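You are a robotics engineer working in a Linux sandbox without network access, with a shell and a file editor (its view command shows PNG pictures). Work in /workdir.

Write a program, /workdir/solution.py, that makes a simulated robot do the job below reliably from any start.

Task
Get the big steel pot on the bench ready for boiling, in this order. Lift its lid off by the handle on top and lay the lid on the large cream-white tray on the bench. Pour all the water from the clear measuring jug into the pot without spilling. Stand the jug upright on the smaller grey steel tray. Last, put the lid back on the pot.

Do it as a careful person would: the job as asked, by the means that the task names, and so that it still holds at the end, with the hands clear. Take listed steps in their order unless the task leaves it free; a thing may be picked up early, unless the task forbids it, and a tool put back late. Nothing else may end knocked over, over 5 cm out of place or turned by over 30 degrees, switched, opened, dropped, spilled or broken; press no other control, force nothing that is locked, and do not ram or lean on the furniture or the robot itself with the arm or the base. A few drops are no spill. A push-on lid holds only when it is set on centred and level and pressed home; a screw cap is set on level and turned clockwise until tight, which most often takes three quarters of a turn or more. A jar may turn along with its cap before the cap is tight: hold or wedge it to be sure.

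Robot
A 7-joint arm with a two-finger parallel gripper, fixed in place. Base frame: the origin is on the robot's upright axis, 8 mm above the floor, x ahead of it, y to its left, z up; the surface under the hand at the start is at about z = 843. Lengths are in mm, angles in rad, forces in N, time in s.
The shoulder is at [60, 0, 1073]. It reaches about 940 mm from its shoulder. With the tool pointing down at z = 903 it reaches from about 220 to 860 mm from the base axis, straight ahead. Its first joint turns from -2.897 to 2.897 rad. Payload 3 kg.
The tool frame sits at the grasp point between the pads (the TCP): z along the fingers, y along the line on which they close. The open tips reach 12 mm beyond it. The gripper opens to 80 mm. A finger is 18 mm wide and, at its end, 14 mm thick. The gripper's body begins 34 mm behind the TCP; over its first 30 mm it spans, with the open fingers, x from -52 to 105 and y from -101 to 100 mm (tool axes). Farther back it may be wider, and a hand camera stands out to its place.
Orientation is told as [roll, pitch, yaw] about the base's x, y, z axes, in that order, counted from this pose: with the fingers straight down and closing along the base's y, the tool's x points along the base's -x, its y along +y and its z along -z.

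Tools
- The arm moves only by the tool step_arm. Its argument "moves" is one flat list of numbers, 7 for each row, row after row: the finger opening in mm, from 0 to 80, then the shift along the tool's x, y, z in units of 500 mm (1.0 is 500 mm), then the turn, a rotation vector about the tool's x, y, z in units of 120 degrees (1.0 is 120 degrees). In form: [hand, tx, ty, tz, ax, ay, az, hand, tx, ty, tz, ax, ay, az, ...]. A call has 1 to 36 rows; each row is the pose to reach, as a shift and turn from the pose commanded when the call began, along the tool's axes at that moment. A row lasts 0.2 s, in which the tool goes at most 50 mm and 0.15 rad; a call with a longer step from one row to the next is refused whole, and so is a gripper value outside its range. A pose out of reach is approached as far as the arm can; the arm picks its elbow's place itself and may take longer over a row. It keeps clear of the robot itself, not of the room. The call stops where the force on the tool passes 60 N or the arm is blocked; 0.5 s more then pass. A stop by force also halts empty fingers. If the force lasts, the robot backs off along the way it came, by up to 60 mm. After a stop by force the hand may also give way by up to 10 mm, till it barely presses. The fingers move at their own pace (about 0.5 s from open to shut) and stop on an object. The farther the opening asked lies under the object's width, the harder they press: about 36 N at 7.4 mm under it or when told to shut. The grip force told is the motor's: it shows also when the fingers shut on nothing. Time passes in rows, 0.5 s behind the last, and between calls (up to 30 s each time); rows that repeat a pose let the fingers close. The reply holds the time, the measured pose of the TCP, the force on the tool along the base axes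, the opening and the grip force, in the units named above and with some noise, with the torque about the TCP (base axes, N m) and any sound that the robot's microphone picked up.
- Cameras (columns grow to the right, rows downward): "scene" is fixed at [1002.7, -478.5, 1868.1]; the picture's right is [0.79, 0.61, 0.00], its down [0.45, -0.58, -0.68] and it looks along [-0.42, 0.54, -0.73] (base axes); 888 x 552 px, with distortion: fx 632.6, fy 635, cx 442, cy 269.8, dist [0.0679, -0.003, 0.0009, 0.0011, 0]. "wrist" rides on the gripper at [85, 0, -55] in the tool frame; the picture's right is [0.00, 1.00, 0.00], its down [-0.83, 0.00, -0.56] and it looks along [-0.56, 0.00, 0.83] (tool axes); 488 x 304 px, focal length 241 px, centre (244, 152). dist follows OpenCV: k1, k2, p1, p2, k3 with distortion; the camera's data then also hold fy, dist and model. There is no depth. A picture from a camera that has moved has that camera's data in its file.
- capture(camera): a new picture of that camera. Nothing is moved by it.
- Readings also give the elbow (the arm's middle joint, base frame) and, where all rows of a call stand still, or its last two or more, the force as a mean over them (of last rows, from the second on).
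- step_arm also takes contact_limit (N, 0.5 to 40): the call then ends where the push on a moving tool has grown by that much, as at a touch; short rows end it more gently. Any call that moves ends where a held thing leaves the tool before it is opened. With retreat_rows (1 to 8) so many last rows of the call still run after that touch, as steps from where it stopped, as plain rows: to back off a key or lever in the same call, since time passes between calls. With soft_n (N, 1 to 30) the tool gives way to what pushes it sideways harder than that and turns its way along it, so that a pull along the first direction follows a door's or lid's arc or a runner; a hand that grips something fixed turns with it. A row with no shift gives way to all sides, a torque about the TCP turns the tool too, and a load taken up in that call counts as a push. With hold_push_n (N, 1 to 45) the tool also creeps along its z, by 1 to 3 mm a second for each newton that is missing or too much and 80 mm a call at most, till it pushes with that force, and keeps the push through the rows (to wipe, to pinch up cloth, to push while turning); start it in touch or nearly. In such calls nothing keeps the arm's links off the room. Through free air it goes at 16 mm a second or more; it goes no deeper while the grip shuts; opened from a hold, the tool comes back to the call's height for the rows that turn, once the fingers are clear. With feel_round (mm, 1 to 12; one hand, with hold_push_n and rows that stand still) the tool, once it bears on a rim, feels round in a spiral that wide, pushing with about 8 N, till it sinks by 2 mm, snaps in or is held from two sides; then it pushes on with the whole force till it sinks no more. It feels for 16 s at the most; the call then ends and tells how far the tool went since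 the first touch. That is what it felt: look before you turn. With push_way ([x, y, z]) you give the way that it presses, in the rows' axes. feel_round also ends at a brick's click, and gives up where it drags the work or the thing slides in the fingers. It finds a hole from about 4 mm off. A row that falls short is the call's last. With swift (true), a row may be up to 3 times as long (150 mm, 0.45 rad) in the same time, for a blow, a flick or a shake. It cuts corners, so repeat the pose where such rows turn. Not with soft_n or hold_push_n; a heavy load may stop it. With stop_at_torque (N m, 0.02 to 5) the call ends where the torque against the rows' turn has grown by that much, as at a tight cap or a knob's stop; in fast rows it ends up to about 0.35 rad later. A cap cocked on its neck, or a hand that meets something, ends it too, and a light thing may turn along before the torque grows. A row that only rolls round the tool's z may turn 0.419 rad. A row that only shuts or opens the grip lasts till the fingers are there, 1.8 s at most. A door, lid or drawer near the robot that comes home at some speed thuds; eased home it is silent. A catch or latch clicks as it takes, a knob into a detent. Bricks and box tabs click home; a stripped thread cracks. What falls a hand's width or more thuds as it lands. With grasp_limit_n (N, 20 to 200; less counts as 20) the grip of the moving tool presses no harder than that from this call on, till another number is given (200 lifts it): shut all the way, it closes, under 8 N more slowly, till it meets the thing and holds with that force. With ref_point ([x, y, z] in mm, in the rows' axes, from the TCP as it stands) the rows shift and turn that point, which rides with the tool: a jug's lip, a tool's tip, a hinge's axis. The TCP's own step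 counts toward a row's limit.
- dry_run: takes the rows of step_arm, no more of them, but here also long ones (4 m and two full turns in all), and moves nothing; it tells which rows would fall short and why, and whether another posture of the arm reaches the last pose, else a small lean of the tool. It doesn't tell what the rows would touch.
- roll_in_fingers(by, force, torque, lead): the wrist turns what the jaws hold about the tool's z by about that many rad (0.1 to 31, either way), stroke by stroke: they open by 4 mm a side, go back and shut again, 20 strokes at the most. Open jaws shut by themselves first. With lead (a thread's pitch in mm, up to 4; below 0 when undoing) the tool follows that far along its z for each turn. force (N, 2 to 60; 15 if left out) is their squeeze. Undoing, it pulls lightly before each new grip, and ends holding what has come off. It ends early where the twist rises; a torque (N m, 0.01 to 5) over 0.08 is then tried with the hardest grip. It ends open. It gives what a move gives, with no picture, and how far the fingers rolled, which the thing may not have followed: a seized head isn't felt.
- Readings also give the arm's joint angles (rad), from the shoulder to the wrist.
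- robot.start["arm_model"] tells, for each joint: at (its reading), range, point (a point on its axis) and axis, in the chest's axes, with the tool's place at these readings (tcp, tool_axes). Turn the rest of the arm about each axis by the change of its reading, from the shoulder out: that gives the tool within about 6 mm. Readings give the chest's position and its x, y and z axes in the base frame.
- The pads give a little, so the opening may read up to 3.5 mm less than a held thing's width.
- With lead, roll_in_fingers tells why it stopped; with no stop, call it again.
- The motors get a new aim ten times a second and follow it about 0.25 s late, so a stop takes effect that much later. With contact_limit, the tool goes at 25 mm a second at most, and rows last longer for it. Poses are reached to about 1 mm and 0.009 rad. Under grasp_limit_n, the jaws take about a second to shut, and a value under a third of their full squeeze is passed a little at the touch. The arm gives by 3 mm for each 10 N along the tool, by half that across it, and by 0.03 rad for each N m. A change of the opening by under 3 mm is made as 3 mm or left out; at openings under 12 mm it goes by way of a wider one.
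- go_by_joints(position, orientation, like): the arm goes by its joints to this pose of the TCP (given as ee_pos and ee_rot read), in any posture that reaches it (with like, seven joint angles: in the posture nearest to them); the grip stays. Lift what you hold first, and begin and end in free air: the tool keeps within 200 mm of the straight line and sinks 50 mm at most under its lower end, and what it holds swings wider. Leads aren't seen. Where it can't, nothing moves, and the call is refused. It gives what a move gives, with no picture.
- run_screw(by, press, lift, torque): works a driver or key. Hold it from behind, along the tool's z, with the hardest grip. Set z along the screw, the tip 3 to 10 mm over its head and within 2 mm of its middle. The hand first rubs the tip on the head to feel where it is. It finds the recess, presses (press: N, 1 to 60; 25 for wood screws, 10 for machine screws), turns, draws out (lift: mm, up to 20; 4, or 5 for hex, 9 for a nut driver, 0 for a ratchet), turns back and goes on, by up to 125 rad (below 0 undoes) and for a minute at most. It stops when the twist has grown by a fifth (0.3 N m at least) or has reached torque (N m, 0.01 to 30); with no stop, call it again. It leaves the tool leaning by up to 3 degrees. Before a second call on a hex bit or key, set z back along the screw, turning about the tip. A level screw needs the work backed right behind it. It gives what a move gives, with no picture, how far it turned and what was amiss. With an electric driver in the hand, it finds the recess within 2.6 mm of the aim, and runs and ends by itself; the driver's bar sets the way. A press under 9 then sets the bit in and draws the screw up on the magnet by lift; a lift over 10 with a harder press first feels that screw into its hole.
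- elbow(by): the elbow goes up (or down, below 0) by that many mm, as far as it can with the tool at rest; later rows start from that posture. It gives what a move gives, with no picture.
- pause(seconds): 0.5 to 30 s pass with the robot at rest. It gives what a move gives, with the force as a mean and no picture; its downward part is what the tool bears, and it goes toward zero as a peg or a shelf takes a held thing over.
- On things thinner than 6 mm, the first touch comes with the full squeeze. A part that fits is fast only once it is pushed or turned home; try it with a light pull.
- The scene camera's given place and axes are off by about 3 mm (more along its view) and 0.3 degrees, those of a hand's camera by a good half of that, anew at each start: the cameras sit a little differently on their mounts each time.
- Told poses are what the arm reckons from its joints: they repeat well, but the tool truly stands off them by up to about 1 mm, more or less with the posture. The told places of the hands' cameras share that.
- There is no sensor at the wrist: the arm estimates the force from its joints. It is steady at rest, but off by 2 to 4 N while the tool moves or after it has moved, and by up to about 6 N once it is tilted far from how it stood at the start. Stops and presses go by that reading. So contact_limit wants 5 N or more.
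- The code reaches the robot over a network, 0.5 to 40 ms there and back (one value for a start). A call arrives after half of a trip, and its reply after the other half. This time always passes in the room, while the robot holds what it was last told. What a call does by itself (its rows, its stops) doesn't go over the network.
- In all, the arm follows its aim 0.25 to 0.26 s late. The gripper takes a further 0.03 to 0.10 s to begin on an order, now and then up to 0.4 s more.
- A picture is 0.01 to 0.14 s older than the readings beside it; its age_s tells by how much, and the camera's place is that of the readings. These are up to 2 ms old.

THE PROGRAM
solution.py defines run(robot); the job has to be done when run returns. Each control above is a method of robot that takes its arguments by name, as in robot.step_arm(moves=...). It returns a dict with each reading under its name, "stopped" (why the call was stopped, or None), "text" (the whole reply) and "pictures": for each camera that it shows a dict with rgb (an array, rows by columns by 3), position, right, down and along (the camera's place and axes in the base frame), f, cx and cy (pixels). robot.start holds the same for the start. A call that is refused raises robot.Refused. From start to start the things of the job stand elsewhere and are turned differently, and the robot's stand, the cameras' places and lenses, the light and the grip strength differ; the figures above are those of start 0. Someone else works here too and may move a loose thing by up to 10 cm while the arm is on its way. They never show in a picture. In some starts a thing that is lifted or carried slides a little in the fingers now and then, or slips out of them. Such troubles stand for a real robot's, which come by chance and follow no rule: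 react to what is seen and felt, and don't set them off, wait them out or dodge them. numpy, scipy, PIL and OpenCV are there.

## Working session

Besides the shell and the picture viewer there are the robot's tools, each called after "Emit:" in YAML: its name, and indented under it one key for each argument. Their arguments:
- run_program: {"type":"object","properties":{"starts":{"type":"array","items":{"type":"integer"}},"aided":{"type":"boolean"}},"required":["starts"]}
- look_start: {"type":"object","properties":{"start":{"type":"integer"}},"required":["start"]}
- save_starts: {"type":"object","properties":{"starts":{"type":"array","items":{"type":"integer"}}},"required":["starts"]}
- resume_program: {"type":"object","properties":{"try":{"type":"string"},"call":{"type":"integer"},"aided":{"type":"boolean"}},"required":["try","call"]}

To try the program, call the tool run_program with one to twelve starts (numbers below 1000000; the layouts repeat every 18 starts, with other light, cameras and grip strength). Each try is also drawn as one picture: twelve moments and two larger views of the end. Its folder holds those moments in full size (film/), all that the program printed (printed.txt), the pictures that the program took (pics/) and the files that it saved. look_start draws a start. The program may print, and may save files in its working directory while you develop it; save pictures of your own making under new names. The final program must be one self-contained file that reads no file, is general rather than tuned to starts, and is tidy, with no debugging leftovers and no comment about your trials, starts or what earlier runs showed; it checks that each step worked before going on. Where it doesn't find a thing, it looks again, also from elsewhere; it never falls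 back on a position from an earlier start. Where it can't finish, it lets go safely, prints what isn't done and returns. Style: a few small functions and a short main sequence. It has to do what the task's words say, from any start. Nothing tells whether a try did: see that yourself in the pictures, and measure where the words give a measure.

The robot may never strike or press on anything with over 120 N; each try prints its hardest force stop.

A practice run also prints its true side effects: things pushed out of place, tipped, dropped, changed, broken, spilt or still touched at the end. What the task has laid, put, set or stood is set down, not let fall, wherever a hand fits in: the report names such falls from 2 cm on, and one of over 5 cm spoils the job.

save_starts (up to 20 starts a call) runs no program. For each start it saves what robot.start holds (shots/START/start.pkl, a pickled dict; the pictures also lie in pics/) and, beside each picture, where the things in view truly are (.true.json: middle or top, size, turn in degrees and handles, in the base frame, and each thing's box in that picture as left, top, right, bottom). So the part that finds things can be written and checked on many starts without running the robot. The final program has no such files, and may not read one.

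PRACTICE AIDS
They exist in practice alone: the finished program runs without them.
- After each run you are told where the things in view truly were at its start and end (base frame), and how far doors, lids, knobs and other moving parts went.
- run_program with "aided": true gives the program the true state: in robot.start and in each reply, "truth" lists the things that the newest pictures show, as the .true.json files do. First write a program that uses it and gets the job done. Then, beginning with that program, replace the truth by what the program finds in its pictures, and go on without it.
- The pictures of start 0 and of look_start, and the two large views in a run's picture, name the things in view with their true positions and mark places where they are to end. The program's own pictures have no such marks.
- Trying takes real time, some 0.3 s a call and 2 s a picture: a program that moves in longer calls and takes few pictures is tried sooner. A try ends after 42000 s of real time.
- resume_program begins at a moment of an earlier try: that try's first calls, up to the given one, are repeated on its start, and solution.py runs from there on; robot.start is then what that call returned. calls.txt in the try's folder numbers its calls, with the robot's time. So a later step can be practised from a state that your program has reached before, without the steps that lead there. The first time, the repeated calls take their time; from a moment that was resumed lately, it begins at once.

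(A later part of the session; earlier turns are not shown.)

```bash
cd /workdir && ls && cat p1_vision.py
```

```text
aided.py
base.py
data.py
dev.py
p1_vision.py
pics
runs
rz.py
sheet.py
shots
show.py
solution.py
start0
t_close.py
t_close2.py
t_fing.py
t_global.py
"""Take the lid off the pot, pour the jug into the pot, put the jug away and the lid back on.

Things are found by matching wire outlines of their shapes to the edges in the pictures.
Lengths are in mm and angles in degrees.
"""
from dataclasses import dataclass

import cv2
import numpy as np
from scipy.optimize import minimize
from scipy.signal import fftconvolve
from scipy.spatial.transform import Rotation

UP = np.array([0.0, 0.0, 1.0])
X, Y, Z, YAW, PITCH, ROLL = range(6)    # a thing's pose: the middle of its foot, then its turn


def heading(angle):
    """Level unit vector, or one for each angle."""
    angle = np.radians(angle)
    return np.stack([np.cos(angle), np.sin(angle), 0 * angle], -1)


def turn(yaw, pitch=0.0, roll=0.0):
    return Rotation.from_euler("ZYX", [yaw, pitch, roll], degrees=True).as_matrix()


def apart(a, b):
    """Level distance between two points or poses."""
    return float(np.hypot(a[X] - b[X], a[Y] - b[Y]))


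# ---------------------------------------------------------------- shapes

def ring(radius, z):
    return radius * heading(np.linspace(0, 360, 49)) + z * UP


def rectangle(length, width, z, corner=15):
    """The four sides of a level rectangle, without its rounded corners."""
    x, y = length / 2, width / 2
    return ([np.linspace([corner - x, s * y, z], [x - corner, s * y, z], 17) for s in (-1, 1)]
            + [np.linspace([s * x, corner - y, z], [s * x, y - corner, z], 13) for s in (-1, 1)])


def jug_lines():
    """Rim with the spout toward -x, foot, and the edges of the handle toward +x."""
    angle = np.linspace(0, 360, 73)
    radius = np.interp(abs(angle - 180), [0, 5, 15, 25, 35], [72, 70.5, 64.5, 60.5, 59.5])
    lines = [radius[:, None] * heading(angle) + 144 * UP, ring(49, 4)[::2]]
    for y in (-10.5, 10.5):
        lines.append(np.linspace([62, y, 134], [94, y, 134], 9))
        lines.append(np.linspace([95, y, 130], [94, y, 40], 19))
    return lines


def pad_lines():
    """Edges of the open fingers' dark pads, about the TCP with x ahead and z up."""
    corners = np.array([[-10.7, 37.8, -8.6], [-10.7, 47.9, -8.6], [-10.7, 48.1, 5.7],
                        [-10.7, 46.7, 6.3], [6.7, 47.3, 5.8], [6.7, 39.3, 5.8]])
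    return [np.linspace(corners[i], corners[i + 1], 12)[1:-1] * [1, side, 1]
            for side in (-1, 1) for i in (0, 1, 3, 4)]


@dataclass(eq=False)
class Shape:
    name: str
    lines: list             # polylines of the outline, in the thing's own frame
    coarse: list            # level polylines that are enough to search for it
    turns: range = range(1)     # the turns at which these are tried
    walls: tuple = ()       # (radius, z) at both ends of a round wall
    colour: tuple = ()      # (Lab weights, radius, z) of a patch that stands out from the bench
    plain: float = 0        # radius of a patch in the middle that has hardly any edges
    least: float = 0.25     # the poorest match that counts as found


PADS = Shape("finger pads", pad_lines(), [])
LID = Shape("lid", [ring(122, 10), ring(20, 52)[::2]], [ring(122, 10), ring(20, 52)[::3]])
POT = Shape("pot", [ring(120.5, 191.5), ring(117, 183), ring(117, 4)[::2]],
            [ring(119, 189), ring(117, 4)[::2]], walls=((117.5, 15), (118, 165)))
JUG = Shape("jug", jug_lines(), [ring(59.5, 144), ring(50, 40), ring(49, 4)],
            walls=((49, 10), (59, 135)), colour=((0, -0.8, -0.6), 40, 25), least=0.2)
CREAM_TRAY = Shape("cream tray", rectangle(318, 238, 20), rectangle(318, 238, 20), range(0, 180, 3),
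                   plain=80, least=0.4)
STEEL_TRAY = Shape("steel tray", rectangle(238, 168, 30) + rectangle(219, 149, 5),
                   rectangle(238, 168, 30), range(0, 180, 4), plain=55, least=0.33)


# ---------------------------------------------------------------- vision

def blur(image, sigma):
    return cv2.GaussianBlur(image, (0, 0), sigma) if sigma else image


def edge_map(lab):
    """Edge direction (as a doubled angle) and strength, evened out for contrast and grain."""
    lab = blur(lab, 0.7)
    gx, gy = cv2.Sobel(lab, -1, 1, 0) / 8, cv2.Sobel(lab, -1, 0, 1) / 8
    xx, yy, xy = (gx * gx).sum(2), (gy * gy).sum(2), (gx * gy).sum(2)
    energy = xx + yy
    scale = 0.5 * energy + blur(energy, 3) + np.median(energy) + 1e-3
    return np.dstack([(yy - xx) / scale, -2 * xy / scale])


def as_complex(pairs):
    return pairs[..., 0] + 1j * pairs[..., 1]


class View:
    """A picture with its camera."""

    def __init__(self, picture, offset=(0, 0, 0)):
        self.axes = np.array([picture[k] for k in ("right", "down", "along")], float)
        self.origin = np.array(picture["position"], float) + offset @ self.axes
        self.focal = np.array([picture["f"], picture.get("fy", picture["f"])])
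        self.centre = np.array([picture["cx"], picture["cy"]]) - 0.5
        self.distortion = picture.get("dist", np.zeros(5))
        self.lab = cv2.cvtColor(np.asarray(picture["rgb"], np.float32) / 255, cv2.COLOR_RGB2Lab)
        edges = edge_map(self.lab)
        self.edges = {sigma: blur(edges, sigma) for sigma in (0, 1.2, 3)}

    def project(self, points):
        x, y, depth = np.moveaxis((points - self.origin) @ self.axes.T, -1, 0)
        x, y = (np.clip(v / np.maximum(depth, 1), -1.3, 1.3) for v in (x, y))
        k1, k2, p1, p2, k3 = self.distortion
        r = x * x + y * y
        k = 1 + r * (k1 + r * (k2 + r * k3)) + 2 * (p1 * y + p2 * x)
        return np.stack([x * k + p2 * r, y * k + p1 * r], -1) * self.focal + self.centre

    def shows(self, pixels):
        return ((pixels >= 0) & (pixels <= np.array(self.lab.shape[1::-1]) - 1)).all(-1)

    @staticmethod
    def sample(image, pixels):
        grid = pixels.reshape(-1, pixels.shape[-2], 2).astype(np.float32)
        return cv2.remap(image, grid, None, cv2.INTER_LINEAR).reshape(*pixels.shape[:-1], -1)


def outline(shape, pose, eye):
    """Both ends of the short pieces that make up the thing's outline as seen from eye."""
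    axes = turn(*pose[YAW:])
    lines = list(shape.lines)
    if shape.walls:
        x, y, z = (eye - pose[:3]) @ axes
        (r0, z0), (r1, z1) = shape.walls
        grazing = (r0 + (r1 - r0) * (z - z0) / (z1 - z0)) / max(np.hypot(x, y), 1)
        for side in (-1, 1) if grazing < 0.8 else ():
            out = heading(np.degrees(np.arctan2(y, x) + side * np.arccos(grazing)))
            lines.append(np.linspace(r0 * out + z0 * UP, r1 * out + z1 * UP, 13))
    ends = np.concatenate([np.stack([line[:-1], line[1:]]) for line in lines], 1)
    return ends @ axes.T + pose[:3]


def match(shape, pose, views, sigma=0):
    """How well the outline lies along edges in the views: about 0 by chance, 0.5 when it fits."""
    total, count = 0.0, 0.0
    for view in views:
        a, b = view.project(outline(shape, pose, view.origin))
        along = np.exp(-2j * np.angle(as_complex(b - a)))
        total += (as_complex(view.sample(view.edges[sigma], (a + b) / 2)) * along).real.sum()
        count += 0.85 * view.shows(a).sum() + 0.15 * len(a)
    return total / count


def refine(shape, pose, views, free, sigmas=(3, 1.2, 0)):
    """Shift the free parts of the pose until the outline fits best."""
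    pose, basis = np.array(pose, float), np.eye(6)[list(free)]
    for sigma in sigmas:
        simplex = np.vstack([np.zeros(len(free)), np.eye(len(free))]) * (1 + sigma)
        best = minimize(lambda step: -match(shape, pose + step @ basis, views, sigma), simplex[0],
                        method="Nelder-Mead", options=dict(initial_simplex=simplex, xatol=0.1, fatol=1e-3))
        pose = pose + best.x @ basis
    return pose


def plan_edges(views, grid, directed=True):
    """The views' edges carried onto a level grid of points."""
    total, count = 0, 0.5
    for view in views:
        pixels = view.project(grid)
        edges = as_complex(view.sample(view.edges[1.2], pixels))
        along = np.sqrt(edges).conj()
        by_x, by_y = np.gradient(as_complex(pixels))
        level = (by_y * along).imag - 1j * (by_x * along).imag
        total = total + abs(edges) * (np.exp(2j * np.angle(level)) if directed else 1)
        count = count + view.shows(pixels)
    return total / count


def plan_colour(views, grid, weights, size):
    """How far patches of that size on a level grid stand out from their surroundings in colour."""
    total, count = 0, 0.5
    for view in views:
        pixels = view.project(grid)
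        shown = view.shows(pixels).astype(float)
        tint = view.sample(view.lab, pixels) @ weights * shown
        inner, outer = (blur(tint, s) / (blur(shown, s) + 1e-6) for s in (size / 2, size * 1.2))
        total, count = total + np.clip((inner - outer) / 2, -1, 1) * shown, count + shown
    return total / count


def candidates(shape, views, middle, span, cell=4, number=4):
    """The likeliest poses within span of middle, at middle's height."""
    half = int(max(np.hypot(*line.T[:2]).max() for line in shape.coarse) / cell) + 2
    steps = np.arange(-(span // cell) - half, span // cell + half + 1) * cell
    grid = np.stack(np.meshgrid(steps, steps, [0], indexing="ij"), -1)[:, :, 0] + middle[:3]
    plans = {z: plan_edges(views, grid + z * UP) for z in {line[0, Z] for line in shape.coarse}}
    ends = np.concatenate([np.stack([line[:-1], line[1:]]) for line in shape.coarse], 1)
    scores = []
    for yaw in shape.turns:
        score = 0
        for z, plan in plans.items():
            a, b = ends[:, ends[0, :, Z] == z] @ turn(yaw).T
            kernel = np.zeros((2 * half + 1,) * 2, complex)
            rows, columns, _ = (half - np.round((a + b) / 2 / cell).astype(int)).T
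            np.add.at(kernel, (rows, columns), np.exp(-2j * np.angle(as_complex(b - a))))
            score = score + fftconvolve(plan, kernel, "valid").real / ends.shape[1]
        scores.append(score)
    best, yaws = np.max(scores, 0), np.array(shape.turns)[np.argmax(scores, 0)]
    inner = np.s_[half:-half, half:-half]
    if shape.colour:
        weights, radius, z = shape.colour
        best += 0.3 * plan_colour(views, grid + z * UP, weights, radius / cell)[inner]
    if shape.plain:
        clutter = plan_edges(views, grid, directed=False)
        best -= 2 * np.maximum(blur(clutter, shape.plain / 2 / cell)[inner] - 0.25, 0)
    poses = []
    for _ in range(number):
        at = np.unravel_index(best.argmax(), best.shape)
        poses.append(np.array([*grid[inner][at], yaws[at], 0, 0]))
        best[np.linalg.norm(grid[inner] - grid[inner][at], axis=2) < 25] = -1
    return poses


def find(shape, views, middle, span, free=()):
    """Best pose of the thing within span of middle, and how well it matches."""
    poses = []
    for pose in candidates(shape, views, middle, span):
        if shape is JUG:
            pose = refine(shape, pose, views, (X, Y), (3,))
            turned = [np.array([*pose[:3], yaw, 0, 0]) for yaw in range(0, 360, 3)]
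            pose = max(turned, key=lambda p: match(shape, p, views, 1.2))
        poses.append(refine(shape, pose, views, (X, Y, *free) if shape in (LID, POT) else (X, Y, YAW, *free)))
    scores = [match(shape, pose, views) for pose in poses]
    return poses[int(np.argmax(scores))], max(scores), poses, scores


def mount_offset(view, hand):
    """How far the wrist camera sits from its told place, judged by where it shows the open pads."""
    shifts = np.stack(np.meshgrid(*[np.arange(-6, 7, 2)] * 3, [0], [0], [0]), -1).reshape(-1, 6)
    seen = max(hand + shifts, key=lambda pose: match(PADS, pose, [view], 3))
    seen = refine(PADS, seen, [view], (X, Y, Z))
    return view.axes @ (hand - seen)[:3]
```

```bash
cd /workdir && cat base.py && echo ------------ && cat aided.py
```

```text
import pickle
import numpy as np, cv2
from scipy.spatial.transform import Rotation as Rot
np.set_printoptions(precision=2,suppress=True,linewidth=160)
DOWN=np.diag([-1.,1,-1]);Z=np.array([0,0,1.])
def rot(axis,deg): return Rot.from_rotvec(np.radians(deg)*np.asarray(axis,float)).as_matrix()
def heading(deg): return np.array([np.cos(np.radians(deg)),np.sin(np.radians(deg)),0])
def tool(yaw,lean=0): return rot(Z,yaw)@rot([0,1,0],-lean)@DOWN
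class Arm:
    def __init__(s,robot): s.robot=robot;s.last=robot.start;s.grip=80 if robot.start['finger_gap']>70 else 0;s.n=0
    @property
    def p(s): return np.array(s.last['ee_pos'],float)
    @property
    def R(s): return Rot.from_euler('xyz',s.last['ee_rot']).as_matrix()@DOWN
    def path(s,poses,mm=45,rad=.13,**kw):
        pts=[];p,R=s.p,s.R;p0,R0=p,R
        for q,S in poses:
            w=Rot.from_matrix(R.T@S).as_rotvec()
            n=int(max(np.linalg.norm(q-p)/mm,np.linalg.norm(w)/rad))+1
            pts+=[(p+(q-p)*k/n,R@Rot.from_rotvec(w*k/n).as_matrix()) for k in range(1,n+1)]
            p,R=q,S
        while pts:
            part,pts=pts[:36],pts[36:];m=[]
            for q,S in part: m+=[s.grip,*(R0.T@(q-p0)/500),*np.degrees(Rot.from_matrix(R0.T@S).as_rotvec())/120]
            s.last=s.robot.step_arm(moves=[float(v) for v in m],**kw)
            p0,R0=part[-1]
            if s.last['stopped']: print('STOP',s.last['stopped']);return False
        return True
    def go(s,p,R=None,**kw): return s.path([(np.asarray(p,float),s.R if R is None else R)],**kw)
    def hand(s,g,**kw):
        s.grip=g;s.last=s.robot.step_arm(moves=[g,0,0,0,0,0,0]*2,**kw)
    def snap(s,cam='wrist',tag=''):
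        r=s.robot.capture(camera=cam);s.n+=1
        pickle.dump(dict(r),open(f'v{s.n:02d}_{cam}{tag}.pkl','wb'));return r
    def say(s,tag,*names):
        l=s.last;print(tag,'t',l['time'],l['ee_pos'],l['ee_rot'],'F',l['contact_force'],'T',l['torque'],'gap',l['finger_gap'],l['gripper_force'])
        if names:
            T=truth(s.snap('scene'))
            for n in names:
                for k,t in T.items():
                    if n in k: print('     ',{a:b for a,b in t.items() if a not in('box','size')})
def truth(r): return {t['name']:t for t in (r['truth']['things'] if isinstance(r['truth'],dict) else r['truth'])}
def view(target,yaw,lean,dist):
    R=tool(yaw,lean);return np.asarray(target)-R@(np.array([85,0,-55.])+dist*np.array([-.56,0,.83])),R
AXIS=np.array([60.,0,0])
def az(p): return np.degrees(np.arctan2(p[1],p[0]-60))
def rad(p): return np.hypot(p[1],p[0]-60)
def polar(a,r,z): return AXIS+heading(a)*r+Z*z
def twist(p,yaw): return (yaw-az(p)+135)%360-135
def pose_of(a):
    R=a.R;yaw=np.degrees(np.arctan2(R[1,1],R[0,1]))-90
    return a.p,yaw,np.degrees(np.arctan2(R[:,2]@heading(yaw),-R[2,2]))
def swing(a,p,yaw,lean,mm=40,deg=7,**kw):
    v=lambda p,y,l:np.array([az(p),rad(p),p[2],twist(p,y),l])
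    A,B=v(*pose_of(a)),v(p,yaw,lean);D=B-A
    n=int(1.5*max(np.linalg.norm([np.radians(D[0])*max(A[1],B[1]),D[1],D[2]])/mm,np.hypot(D[0]+D[3],D[4])/deg))+1
    t=np.arange(1,n+1)/n;Q=A+np.outer(t*t*(3-2*t),D)
    ok=a.path([(polar(*q[:3]),tool(q[0]+q[3],q[4])) for q in Q],mm=49,rad=.148,**kw)
    if np.linalg.norm(a.p-p)>4: print('SHORT',p,a.p,a.last['joint angles'])
    return ok
def look(a,target,tw,lean,d,tag):
    y=az(target)+tw;swing(a,view(target,y,lean,d)[0],y,lean);return truth(a.snap('wrist','_'+tag))
------------
import builtins
LOG=open('log.txt','w')
def print(*a): builtins.print(*a,file=LOG,flush=True)
class Spy:
    def __init__(s,r): s.r=r;s.start=r.start;s.T=truth(r.start);s.gap=80
    def __getattr__(s,n):
        def f(**k):
            o=getattr(s.r,n)(**k)
            for name,t in truth(o).items():
                if name in s.T and name in('stock pot','stock pot lid','measuring jug','greasy tray','customer tray'):
                    d=np.array(t['centre'])-s.T[name]['centre']
                    if np.linalg.norm(d)>6 and abs(d[2])<2 and (o.get('finger_gap',0)>55 or 'tray' in name or name=='stock pot'): print('MOVED',name,d,t['yaw']-s.T[name]['yaw'],o.get('time'),o.get('ee_pos'))
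                s.T[name]=t
            for k in o:
                if 'sound' in k or 'hear' in k: print('SOUND',k,o[k],o['time'])
            return o
        return f
def run(robot):
    robot=Spy(robot);a=Arm(robot);T=robot.T;z0=T['stock pot']['foot_top_z'][0]
    pickle.dump(dict(robot.start),open('v00_start.pkl','wb'))
    C=lambda n:np.array(T[n]['centre'])
    def rel(tag,n):
        t=T[n];print(tag,a.last['time'],'in hand',a.R.T@(np.array(t['handles'][0])-a.p),a.R.T@(C(n)-a.p),'tilt',t['tilt'],'gap',a.last['finger_gap'],a.last['gripper_force'],'F',a.last['contact_force'])
    k=C('stock pot lid')
    for da in(-45,-5,35):
        swing(a,polar(az(k)+da,400,1300),az(k)+da,-15);a.snap('wrist','_survey')
    for tw in(35,-35): look(a,C('stock pot lid'),tw,8,310,'lid')
    def take_lid(tw,z):
        for i in range(4):
            k=np.array(T['stock pot lid']['handles'][0]);R=tool(az(k)+tw,25);a.grip=80
            swing(a,k-R[:,2]*70,az(k)+tw,25);a.snap('wrist','_prelid')
            k=np.array(T['stock pot lid']['handles'][0])
            a.path([(k-R[:,2]*70,R),(k,R)],mm=20);a.hand(0);rel('shut','stock pot lid');k[2]=z
            if a.go(k,mm=15) and a.last['finger_gap']>30: break
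        a.snap('wrist','_heldlid');rel('lifted','stock pot lid');a.snap('scene')
    take_lid(0,z0+275)
    t=C('customer tray');t[2]=z0+275
    swing(a,t,az(t)+50,25);t=C('customer tray');t[2]=z0+54+30;a.go(t,mm=25);a.snap('wrist','_heldlid');rel('over tray','stock pot lid')
    a.go(t-Z*35,mm=4,contact_limit=6)
    a.hand(80);a.go(a.p+Z*280);print('lid off by',C('stock pot lid')-C('customer tray'),T['stock pot lid']['tilt'])
    for tw in(35,-35): look(a,C('stock pot')+Z*95,tw,8,310,'pot')
    def jug():
        j=T['measuring jug'];h=heading(j['yaw']);c=np.array(j['centre'])-14*h;c[2]=z0;return c,h,j['yaw']
    for tw,l,d in[(-50,-12,320),(50,-12,320),(0,-34,300)]: look(a,jug()[0]+Z*80,tw,l,d,'jug')
    for i in range(5):
        c,h,hy=jug();g=c+66*h+Z*136;flip=not -100<twist(g,hy+180)<135;yaw=hy+(0 if flip else 180);a.grip=80;sg=1 if flip else -1
        swing(a,g+Z*110,yaw,-12*sg);a.snap('wrist','_prejug')
        if np.linalg.norm(jug()[0]-c)>3: continue
        a.go(g,mm=15);a.hand(0);rel(f'shut flip {flip}','measuring jug');a.snap('wrist','_heldjug')
        if swing(a,g+Z*215,yaw,-12*sg,mm=25) and a.last['finger_gap']>15: break
    rel('lifted','measuring jug');a.snap('wrist','_heldjug');a.snap('scene')
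    P=C('stock pot');P[2]=z0+191;dy=az(P)-110;d=heading(dy);yaw=dy+180*flip
    def pp(tau):
        s,c=np.sin(np.radians(tau)),np.cos(np.radians(tau))
        lip=P-np.interp(tau,[30,45,60],[130,80,45])*heading(az(P))-15*d+Z*(16+max(4,145*c-24*s))
        return lip+138.5*(s*Z-c*d)-9*(c*Z+s*d),tool(yaw,sg*(tau-12))
    p=pp(30)[0]
    swing(a,polar(az(p),480,a.p[2]),yaw,-12*sg,mm=25,deg=6)
    swing(a,p,yaw,sg*18,mm=20,deg=4);rel('ready','measuring jug');a.snap('scene')
    for lo,hi in[(30,55),(55,65),(65,75),(75,111)]:
        a.path([pp(t) for t in np.arange(lo+1,hi+.1,1)]);rel(f'tilt {hi}','measuring jug');a.snap('wrist','_pour')
    a.last=robot.pause(seconds=2)
    a.path([pp(t) for t in np.arange(110,29,-5)])
    swing(a,polar(az(p),480,z0+351),yaw,-12*sg);a.snap('wrist','_heldjug');rel('upright','measuring jug');a.snap('scene')
    for i in range(2):
        t=C('greasy tray');t[2]=z0+139;t-=66*heading(az(t));yaw=az(t)+165*flip
        if i==0: swing(a,polar(az(t),550,z0+351),yaw,-12*sg)
        swing(a,t+Z*70,yaw,-12*sg)
    a.snap('wrist','_heldjug');rel('over tray','measuring jug');a.go(t+Z*20,mm=15)
    a.go(t-Z*8,mm=4,contact_limit=6);print('down',a.p[2]-z0)
    a.hand(80);a.go(a.p+Z*60);swing(a,polar(az(t),500,z0+380),az(t),0);a.snap('wrist','_placed');print('jug off by',jug()[0]-C('greasy tray'),T['measuring jug']['tilt'])
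    for tw in(-35,35): look(a,C('stock pot')+Z*95,tw,8,310,'pot')
    a.snap('scene');k=C('stock pot lid')
    swing(a,polar(az(k),420,z0+380),az(k),0)
    for tw in(-20,50): look(a,C('stock pot lid'),tw,-10,330,'lid')
    take_lid(50,z0+275);P=C('stock pot');P[2]=z0+275
    swing(a,P,az(P),25);P=C('stock pot');P[2]=z0+265;a.go(P);a.snap('wrist','_heldlid');rel('over pot','stock pot lid')
    e=heading(np.random.rand()*360)*np.random.rand()*6;a.go(P+e);print('aim error',C('stock pot lid')-C('stock pot'))
    a.go(P+e-Z*40,mm=4,contact_limit=6);print('down',a.p[2]-z0);a.hand(80);a.go(a.p-a.R[:,2]*80)
    for tw in(-35,35): look(a,P-Z*50,tw,8,310,'end')
    print('end',C('stock pot lid')-C('stock pot'),T['stock pot lid']['tilt'])
```

```bash
cd /workdir && cat data.py && echo ------- && cat t_global.py && echo ------- && cat t_close2.py && echo ------ && cat sheet.py && ls runs
```

```text
import glob,pickle,numpy as np
def views(run,tag):
    out=[]
    for f in sorted(glob.glob(f'{run}/v*{tag}*.pkl')):
        d=pickle.load(open(f,'rb'));T={t['name']:t for t in d['truth']}
        for k,c in d['pictures'].items(): out.append((c,T,k,f))
    return out
def true_pose(T,n):
    t=T[{'lid':'stock pot lid','pot':'stock pot','jug':'measuring jug','cream':'customer tray','steel':'greasy tray'}[n]]
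    c=np.array(t['centre']);y=np.radians(t['yaw']);c[2]-=t['size'][2]/2
    if n=='jug': c-=14*np.array([np.cos(y),np.sin(y),0])
    return np.array([*c,t['yaw'],0,0])
RUNS=sorted(r for r in glob.glob('/workdir/runs/00[47]_*') if glob.glob(r+'/v00*'))
from scipy.spatial.transform import Rotation
M=np.array([[0,1,0],[.8269,0,.5623],[.5623,0,-.8269]])
def hand_of(c):
    A=np.array([c['right'],c['down'],c['along']]);R=A.T@M
    return np.array([*(c['position']-R@[-85,0,55.]),*Rotation.from_matrix(R).as_euler('ZYX',degrees=True)])
-------
from data import *;from p1_vision import *;import time,sys
np.set_printoptions(precision=1,suppress=True,linewidth=200)
SH=dict(lid=LID,pot=POT,jug=JUG,cream=CREAM_TRAY,steel=STEEL_TRAY)
def one(run):
    V=views(run,'start')+views(run,'survey');T={}
    for v in V:T.update(v[1])
    vs=[View(v[0]) for v in V];o=run[-12:];t=time.time()
    for n,sh in SH.items():
        tp=true_pose(T,n);p,s,ps,ss=find(sh,vs,np.array([400,0,850+191*(n=='lid')]),760,(Z,))
        other=max([b for a,b in zip(ps,ss) if apart(a,tp)>15]+[0]);e=p-tp;m=360 if n=='jug' else 180
        o+=f" |{n[0]} {apart(p,tp):.0f} z{e[2]:.0f}"+(f" y{(e[3]+m/2)%m-m/2:.0f}" if n not in('lid','pot') else '')+f" {s:.2f}/{other:.2f}"
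    return o+f' {time.time()-t:.0f}s'
if __name__=='__main__':
    from multiprocessing import Pool
    for o in Pool(2).imap(one,RUNS):print(o)
-------
from t_global import *
def one(run):
    o=run[-7:];off=np.median([mount_offset(View(v[0]),hand_of(v[0])) for v in views(run,'survey')],0)
    for n,tag,sl,free in[('lid','_lid',slice(-2,None),(Z,PITCH,ROLL)),('pot','_pot',slice(-2,None),(Z,)),('lid','_prelid',slice(0,1),()),('lid','_prelid',slice(-1,None),()),('jug','_jug',slice(0,2),()),('jug','_prejug',slice(0,1),()),('jug','_heldjug',slice(0,1),())]:
        V=views(run,tag)[sl]
        if not V: continue
        tp=true_pose(V[-1][1],n);vs=[View(v[0],off) for v in V];p=refine(SH[n],tp+[2,-1,0,0,0,0],vs,(X,Y,*free));s=match(SH[n],p,vs)
        other=max(match(SH[n],refine(SH[n],tp+[*heading(a)*r,0,0,0],vs,(X,Y),(1.2,0)),vs) for a in range(0,360,45) for r in(20,40))
        e=p-tp;h=heading(tp[3] if n=='jug' else np.degrees(np.arctan2(tp[1],tp[0]-60)))
        o+=f" |{n[0]} {e[:3]@h:.1f},{e[:3]@np.cross(UP,h):.1f}"+(f",{e[2]:.1f}" if free else '')+(f" t{np.hypot(*p[4:]):.1f}" if len(free)>1 else '')+f" {s*100:.0f}/{other*100:.0f}"
    o+='\n      in hand'
    for v in views(run,'_heldjug')[1:]:
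        if 'measuring jug' not in v[1]: continue
        j=v[1]['measuring jug'];H=hand_of(v[0]);yaw=H[3]+180*(H[4]<0);vw=View(v[0],off)
        def pose(t): return np.array([*(H[:3]-turn(yaw,-t)@[66.5,0,136]),yaw,-t,0])
        sc=[match(JUG,pose(t),[vw],1.2) for t in range(-10,30)];o+=f" {np.argmax(sc)-10}({j['tilt']}) {max(sc):.2f};"
    return o
if __name__=='__main__':
    from multiprocessing import Pool
    for o in Pool(2).imap(one,RUNS[2:]):print(o)
------
import sys,pickle,cv2,numpy as np
def sheet(ims,out,cols=2,scale=1.):
    ims=[cv2.resize(i,None,fx=scale,fy=scale,interpolation=cv2.INTER_CUBIC if scale>1 else cv2.INTER_AREA) for i in ims]
    h=max(i.shape[0] for i in ims);w=max(i.shape[1] for i in ims)
    S=np.zeros((h*-(-len(ims)//cols),w*cols,3),np.uint8)
    for k,i in enumerate(ims): S[k//cols*h:k//cols*h+i.shape[0],k%cols*w:k%cols*w+i.shape[1]]=i
    cv2.imwrite(out,S[...,::-1])
def rd(f):
    return list(pickle.load(open(f,'rb'))['pictures'].values())[0]['rgb'] if f.endswith('pkl') else cv2.imread(f)[...,::-1]
if __name__=='__main__':
    sheet([rd(f) for f in sys.argv[3:]],'/workdir/pics/s.png',int(sys.argv[1]),float(sys.argv[2]))
002_start0
003_start0
004_start1
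004_start2
005_start0
005_start2
006_start0
006_start17
007_start1
007_start11
007_start13
007_start15
007_start17
007_start3
007_start4
007_start5
007_start6
007_start7
007_start8
007_start9
008_start11
008_start4
```

View /workdir/start0/pics/000_scene.png

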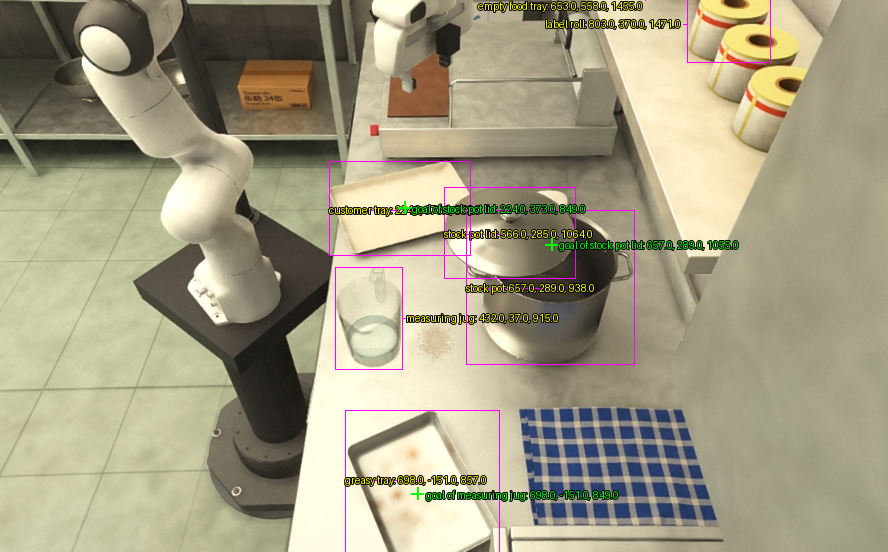

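```bash
cd /workdir && cat runs/007_start13/log.txt | cut -c1-220; echo; cat runs/007_start9/log.txt | cut -c1-260 | tail -12; ls runs/007_start13 | head -60
```

```text
shut 20.1 in hand [ 0.61 -0.09  0.26] [10.9  -0.04 21.95] tilt 0 gap 40.3 45.3 F [-0.5, -0.3, 0.8]
lifted 21.0 in hand [ 1.5   0.06 -0.49] [11.76  0.1  21.21] tilt 0 gap 40.3 45.1 F [-1.8, -0.3, -6.3]
over tray 27.2 in hand [ 0.93  0.15 -0.22] [11.15  0.08 21.5 ] tilt 0 gap 40.3 44.8 F [-0.9, 0.9, -5.8]
STOP stopped in row 7: the force on the tool changed by as much as was asked; the commanded pose now lies on the row's line, as far along as the tool got
lid off by [ 2.  0. 33.] 0
shut flip True 56.4 in hand [-38.7   -0.43  49.02] [38.01  0.11 73.81] tilt 0 gap 21.8 45.5 F [-0.8, 0.7, 3.7]
lifted 59.7 in hand [-39.    -0.18  48.81] [37.87 -0.62 72.89] tilt 1 gap 21.8 44.6 F [-2.2, -0.9, -4.8]
ready 69.2 in hand [-38.79  -0.78  49.12] [37.99 -0.04 72.9 ] tilt 30 gap 21.8 44.9 F [-1.5, 0.0, -4.4]
tilt 55 74.8 in hand [-37.59  -1.05  49.  ] [38.55 -0.14 73.36] tilt 56 gap 21.8 45.2 F [-0.7, 0.5, -3.3]
tilt 65 77.3 in hand [-38.46  -1.37  49.4 ] [38.92 -0.56 73.13] tilt 65 gap 21.8 45.0 F [-0.7, 2.0, -3.6]
tilt 75 79.9 in hand [-37.98  -0.99  49.27] [38.74 -0.65 72.7 ] tilt 75 gap 21.8 45.1 F [-0.8, 0.2, -2.5]
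tilt 111 87.6 in hand [-39.18  -0.19  48.96] [38.5  -0.16 73.05] tilt 111 gap 21.8 44.7 F [-0.6, -0.1, -1.0]
upright 96.0 in hand [-38.42  -1.3   48.79] [38.4  -1.02 73.26] tilt 0 gap 21.8 45.1 F [-1.6, -0.3, -1.0]
over tray 102.8 in hand [-38.15  -0.24  49.8 ] [38.9   0.27 73.21] tilt 1 gap 21.8 45.2 F [-1.4, -1.2, -0.8]
STOP stopped in row 7: the force on the tool changed by as much as was asked; the commanded pose now lies on the row's line, as far along as the tool got
down 140.0
jug off by [  1.79 -17.43 -15.  ] 0
shut 139.2 in hand [ 0.68 -0.03  0.45] [10.9  -0.03 22.17] tilt 0 gap 40.6 44.6 F [0.8, -0.2, 1.6]
lifted 142.5 in hand [ 0.93 -0.19  0.34] [11.11 -0.23 22.07] tilt 0 gap 40.6 45.1 F [-0.5, 0.2, -6.1]
over pot 147.6 in hand [ 1.05 -0.45  0.62] [11.14 -0.47 22.39] tilt 0 gap 40.6 44.9 F [0.4, -0.5, -5.8]
aim error [  1.   2. 144.]
STOP stopped in row 8: the force on the tool changed by as much as was asked; the commanded pose now lies on the row's line, as far along as the tool got
down 241.5999999999999
end [  0.   0. 118.] 0

SHORT [300.05 338.83 986.44] [ 308.1  312.9 1115.5] [2.26, 1.707, -2.234, 2.265, 1.1, 2.117, -2.005]
shut 145.9 in hand [-77.53   0.05 185.11] [-80.16   0.05 208.96] tilt 0 gap 0.0 26.7 F [0.6, 1.0, 0.4]
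STOP stopped in row 1: the arm was blocked (arm near the robot's body); the commanded pose is now the measured one
STOP stopped in row 1: the arm was blocked (arm near the robot's body); the commanded pose is now the measured one
SHORT [300.05 338.83 986.44] [ 308.1  312.9 1115.5] [2.26, 1.707, -2.234, 2.265, 1.1, 2.117, -2.005]
shut 149.2 in hand [-77.53   0.05 185.11] [-80.16   0.05 208.96] tilt 0 gap 0.0 24.9 F [0.7, 1.0, 0.3]
STOP stopped in row 1: the arm was blocked (arm near the robot's body); the commanded pose is now the measured one
lifted 149.8 in hand [-77.53   0.05 185.11] [-80.16   0.05 208.96] tilt 0 gap 0.0 24.8 F [0.7, 1.0, 0.4]
over pot 155.2 in hand [336.4  254.98  63.  ] [346.51 254.92  84.76] tilt 0 gap 0.0 25.1 F [0.6, 1.0, -0.3]
aim error [-353.  135.  -53.]
down 225.5999999999999
end [-353.  135.  -53.] 0
calls.txt
film
film.png
log.txt
pics
printed.txt
solution.py
v00_start.pkl
v01_wrist_survey.pkl
v02_wrist_survey.pkl
v03_wrist_survey.pkl
v04_wrist_lid.pkl
v05_wrist_lid.pkl
v06_wrist_prelid.pkl
v07_wrist_heldlid.pkl
v08_scene.pkl
v09_wrist_heldlid.pkl
v10_wrist_pot.pkl
v11_wrist_pot.pkl
v12_wrist_jug.pkl
v13_wrist_jug.pkl
v14_wrist_jug.pkl
v15_wrist_prejug.pkl
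v16_wrist_heldjug.pkl
v17_wrist_heldjug.pkl
v18_scene.pkl
v19_scene.pkl
v20_wrist_pour.pkl
v21_wrist_pour.pkl
v22_wrist_pour.pkl
v23_wrist_pour.pkl
v24_wrist_heldjug.pkl
v25_scene.pkl
v26_wrist_heldjug.pkl
v27_wrist_placed.pkl
v28_wrist_pot.pkl
v29_wrist_pot.pkl
v30_scene.pkl
v31_wrist_lid.pkl
v32_wrist_lid.pkl
v33_wrist_prelid.pkl
v34_wrist_heldlid.pkl
v35_scene.pkl
v36_wrist_heldlid.pkl
v37_wrist_end.pkl
v38_wrist_end.pkl
```

```bash
cd /workdir && grep -h -E "over (pot|tray).*gap 40|aim error|^end" runs/00[47]_*/log.txt | cut -c1-110; python3 sheet.py 2 1 runs/007_start13/v36_wrist_heldlid.pkl runs/007_start13/v09_wrist_heldlid.pkl runs/007_start13/v26_wrist_heldjug.pkl runs/007_start5/v26_wrist_heldjug.pkl runs/007_start13/v20_wrist_pour.pkl runs/007_start5/v20_wrist_pour.pkl; grep flip runs/007_start*/log.txt | cut -c1-50
```

```text
over tray 28.8 in hand [-1.58 -0.02  1.18] [ 9.13 -1.31 22.67] tilt 3 gap 40.1 47.2 F [0.7, 2.4, -1.4]
aim error [ -2.  -1. 144.]
end [  0.   1. 118.] 0
over tray 28.1 in hand [ 5.1   0.22 -0.27] [14.43 -0.24 21.86] tilt 3 gap 40.3 27.1 F [0.7, -0.6, -3.0]
over pot 170.1 in hand [ 0.34 -0.45  0.61] [11.24 -0.   22.01] tilt 1 gap 40.3 27.0 F [0.7, -0.2, -3.6]
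aim error [  2.   2. 145.]
end [  0.   0. 118.] 0
over tray 27.2 in hand [ 0.93  0.15 -0.22] [11.15  0.08 21.5 ] tilt 0 gap 40.3 44.8 F [-0.9, 0.9, -5.8]
over pot 147.6 in hand [ 1.05 -0.45  0.62] [11.14 -0.47 22.39] tilt 0 gap 40.6 44.9 F [0.4, -0.5, -5.8]
aim error [  1.   2. 144.]
end [  0.   0. 118.] 0
over tray 28.9 in hand [-0.3   0.64  0.02] [ 9.01  0.39 22.17] tilt 1 gap 40.3 41.4 F [1.4, 0.2, -6.9]
over pot 142.6 in hand [ 0.14 -0.47 -0.62] [ 9.82  0.33 21.35] tilt 0 gap 40.3 42.0 F [0.3, 1.2, -5.2]
aim error [  2.   5. 144.]
end [  3.   4. 122.] 2
over tray 29.1 in hand [ 5.45 -0.35 -0.58] [14.43 -0.01 21.72] tilt 2 gap 40.4 25.7 F [-2.2, -0.3, -2.5]
over pot 148.9 in hand [0.44 0.16 1.23] [10.71  0.32 22.92] tilt 2 gap 40.3 26.9 F [-0.4, -1.8, -3.8]
aim error [ -1.   1. 144.]
end [  0.   1. 118.] 0
over tray 28.3 in hand [ 0.6  -0.03 -0.94] [10.74  0.07 20.81] tilt 1 gap 40.5 21.9 F [-0.5, -2.1, -3.8]
over pot 149.7 in hand [-0.18  0.28  0.97] [10.04  0.37 22.68] tilt 0 gap 40.5 21.6 F [-0.9, 0.8, -5.0]
aim error [  4.   0. 144.]
end [  0.  -1. 119.] 0
over tray 29.4 in hand [-1.61  0.44 -0.68] [ 8.63  0.59 21.02] tilt 0 gap 40.1 32.8 F [-0.7, 1.2, -1.1]
over pot 144.2 in hand [0.75 0.03 0.76] [10.86 -0.02 22.52] tilt 0 gap 40.1 32.8 F [1.2, -0.7, -3.6]
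aim error [ -2.  -4. 144.]
end [  1.   1. 119.] 0
over tray 30.5 in hand [-1.18  1.28 -0.67] [10.08  0.9  20.57] tilt 0 gap 40.0 55.8 F [-0.1, -0.2, -2.9]
aim error [ -2.  -6. 141.]
end [  2.  -9. 121.] 3
over tray 27.6 in hand [ 0.92  0.07 -0.21] [10.44  0.89 21.83] tilt 3 gap 40.0 54.1 F [-0.7, -0.5, -3.4]
over tray 27.1 in hand [ 5.54  0.28 -0.82] [14.87 -0.13 21.32] tilt 3 gap 40.2 47.0 F [-0.2, 0.2, -4.5]
over pot 143.5 in hand [-0.09 -0.55  0.15] [10.02 -0.59 21.92] tilt 0 gap 40.2 46.7 F [1.9, 0.1, -2.9]
aim error [  5.   0. 146.]
end [  0.   0. 119.] 0
over tray 30.6 in hand [ 0.08 -0.64  0.08] [10.08 -0.57 21.89] tilt 0 gap 40.3 45.3 F [0.7, 1.3, -2.8]
over pot 153.3 in hand [-0.05 -0.33  0.47] [10.08 -0.37 22.22] tilt 0 gap 40.3 45.2 F [1.3, 1.8, -3.4]
aim error [  1.   0. 144.]
end [  2.   1. 118.] 0
over tray 29.7 in hand [ 0.19  0.19 -0.2 ] [10.37  0.34 21.53] tilt 1 gap 40.3 33.6 F [-1.0, 1.0, -4.1]
aim error [-353.  135.  -53.]
end [-353.  135.  -53.] 0
runs/007_start1/log.txt:shut flip False 59.1 in ha
runs/007_start11/log.txt:shut flip False 59.0 in h
runs/007_start11/log.txt:shut flip False 64.7 in h
runs/007_start11/log.txt:shut flip False 78.8 in h
runs/007_start11/log.txt:shut flip False 83.8 in h
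runs/007_start13/log.txt:shut flip True 56.4 in ha
runs/007_start15/log.txt:shut flip False 57.8 in h
runs/007_start17/log.txt:shut flip False 60.1 in h
runs/007_start17/log.txt:shut flip False 66.0 in h
runs/007_start3/log.txt:shut flip True 59.0 in han
runs/007_start4/log.txt:shut flip False 59.3 in ha
runs/007_start5/log.txt:shut flip False 61.5 in ha
runs/007_start6/log.txt:shut flip True 56.2 in han
runs/007_start7/log.txt:shut flip False 57.6 in ha
runs/007_start8/log.txt:shut flip False 63.4 in ha
runs/007_start9/log.txt:shut flip True 59.2 in han
```

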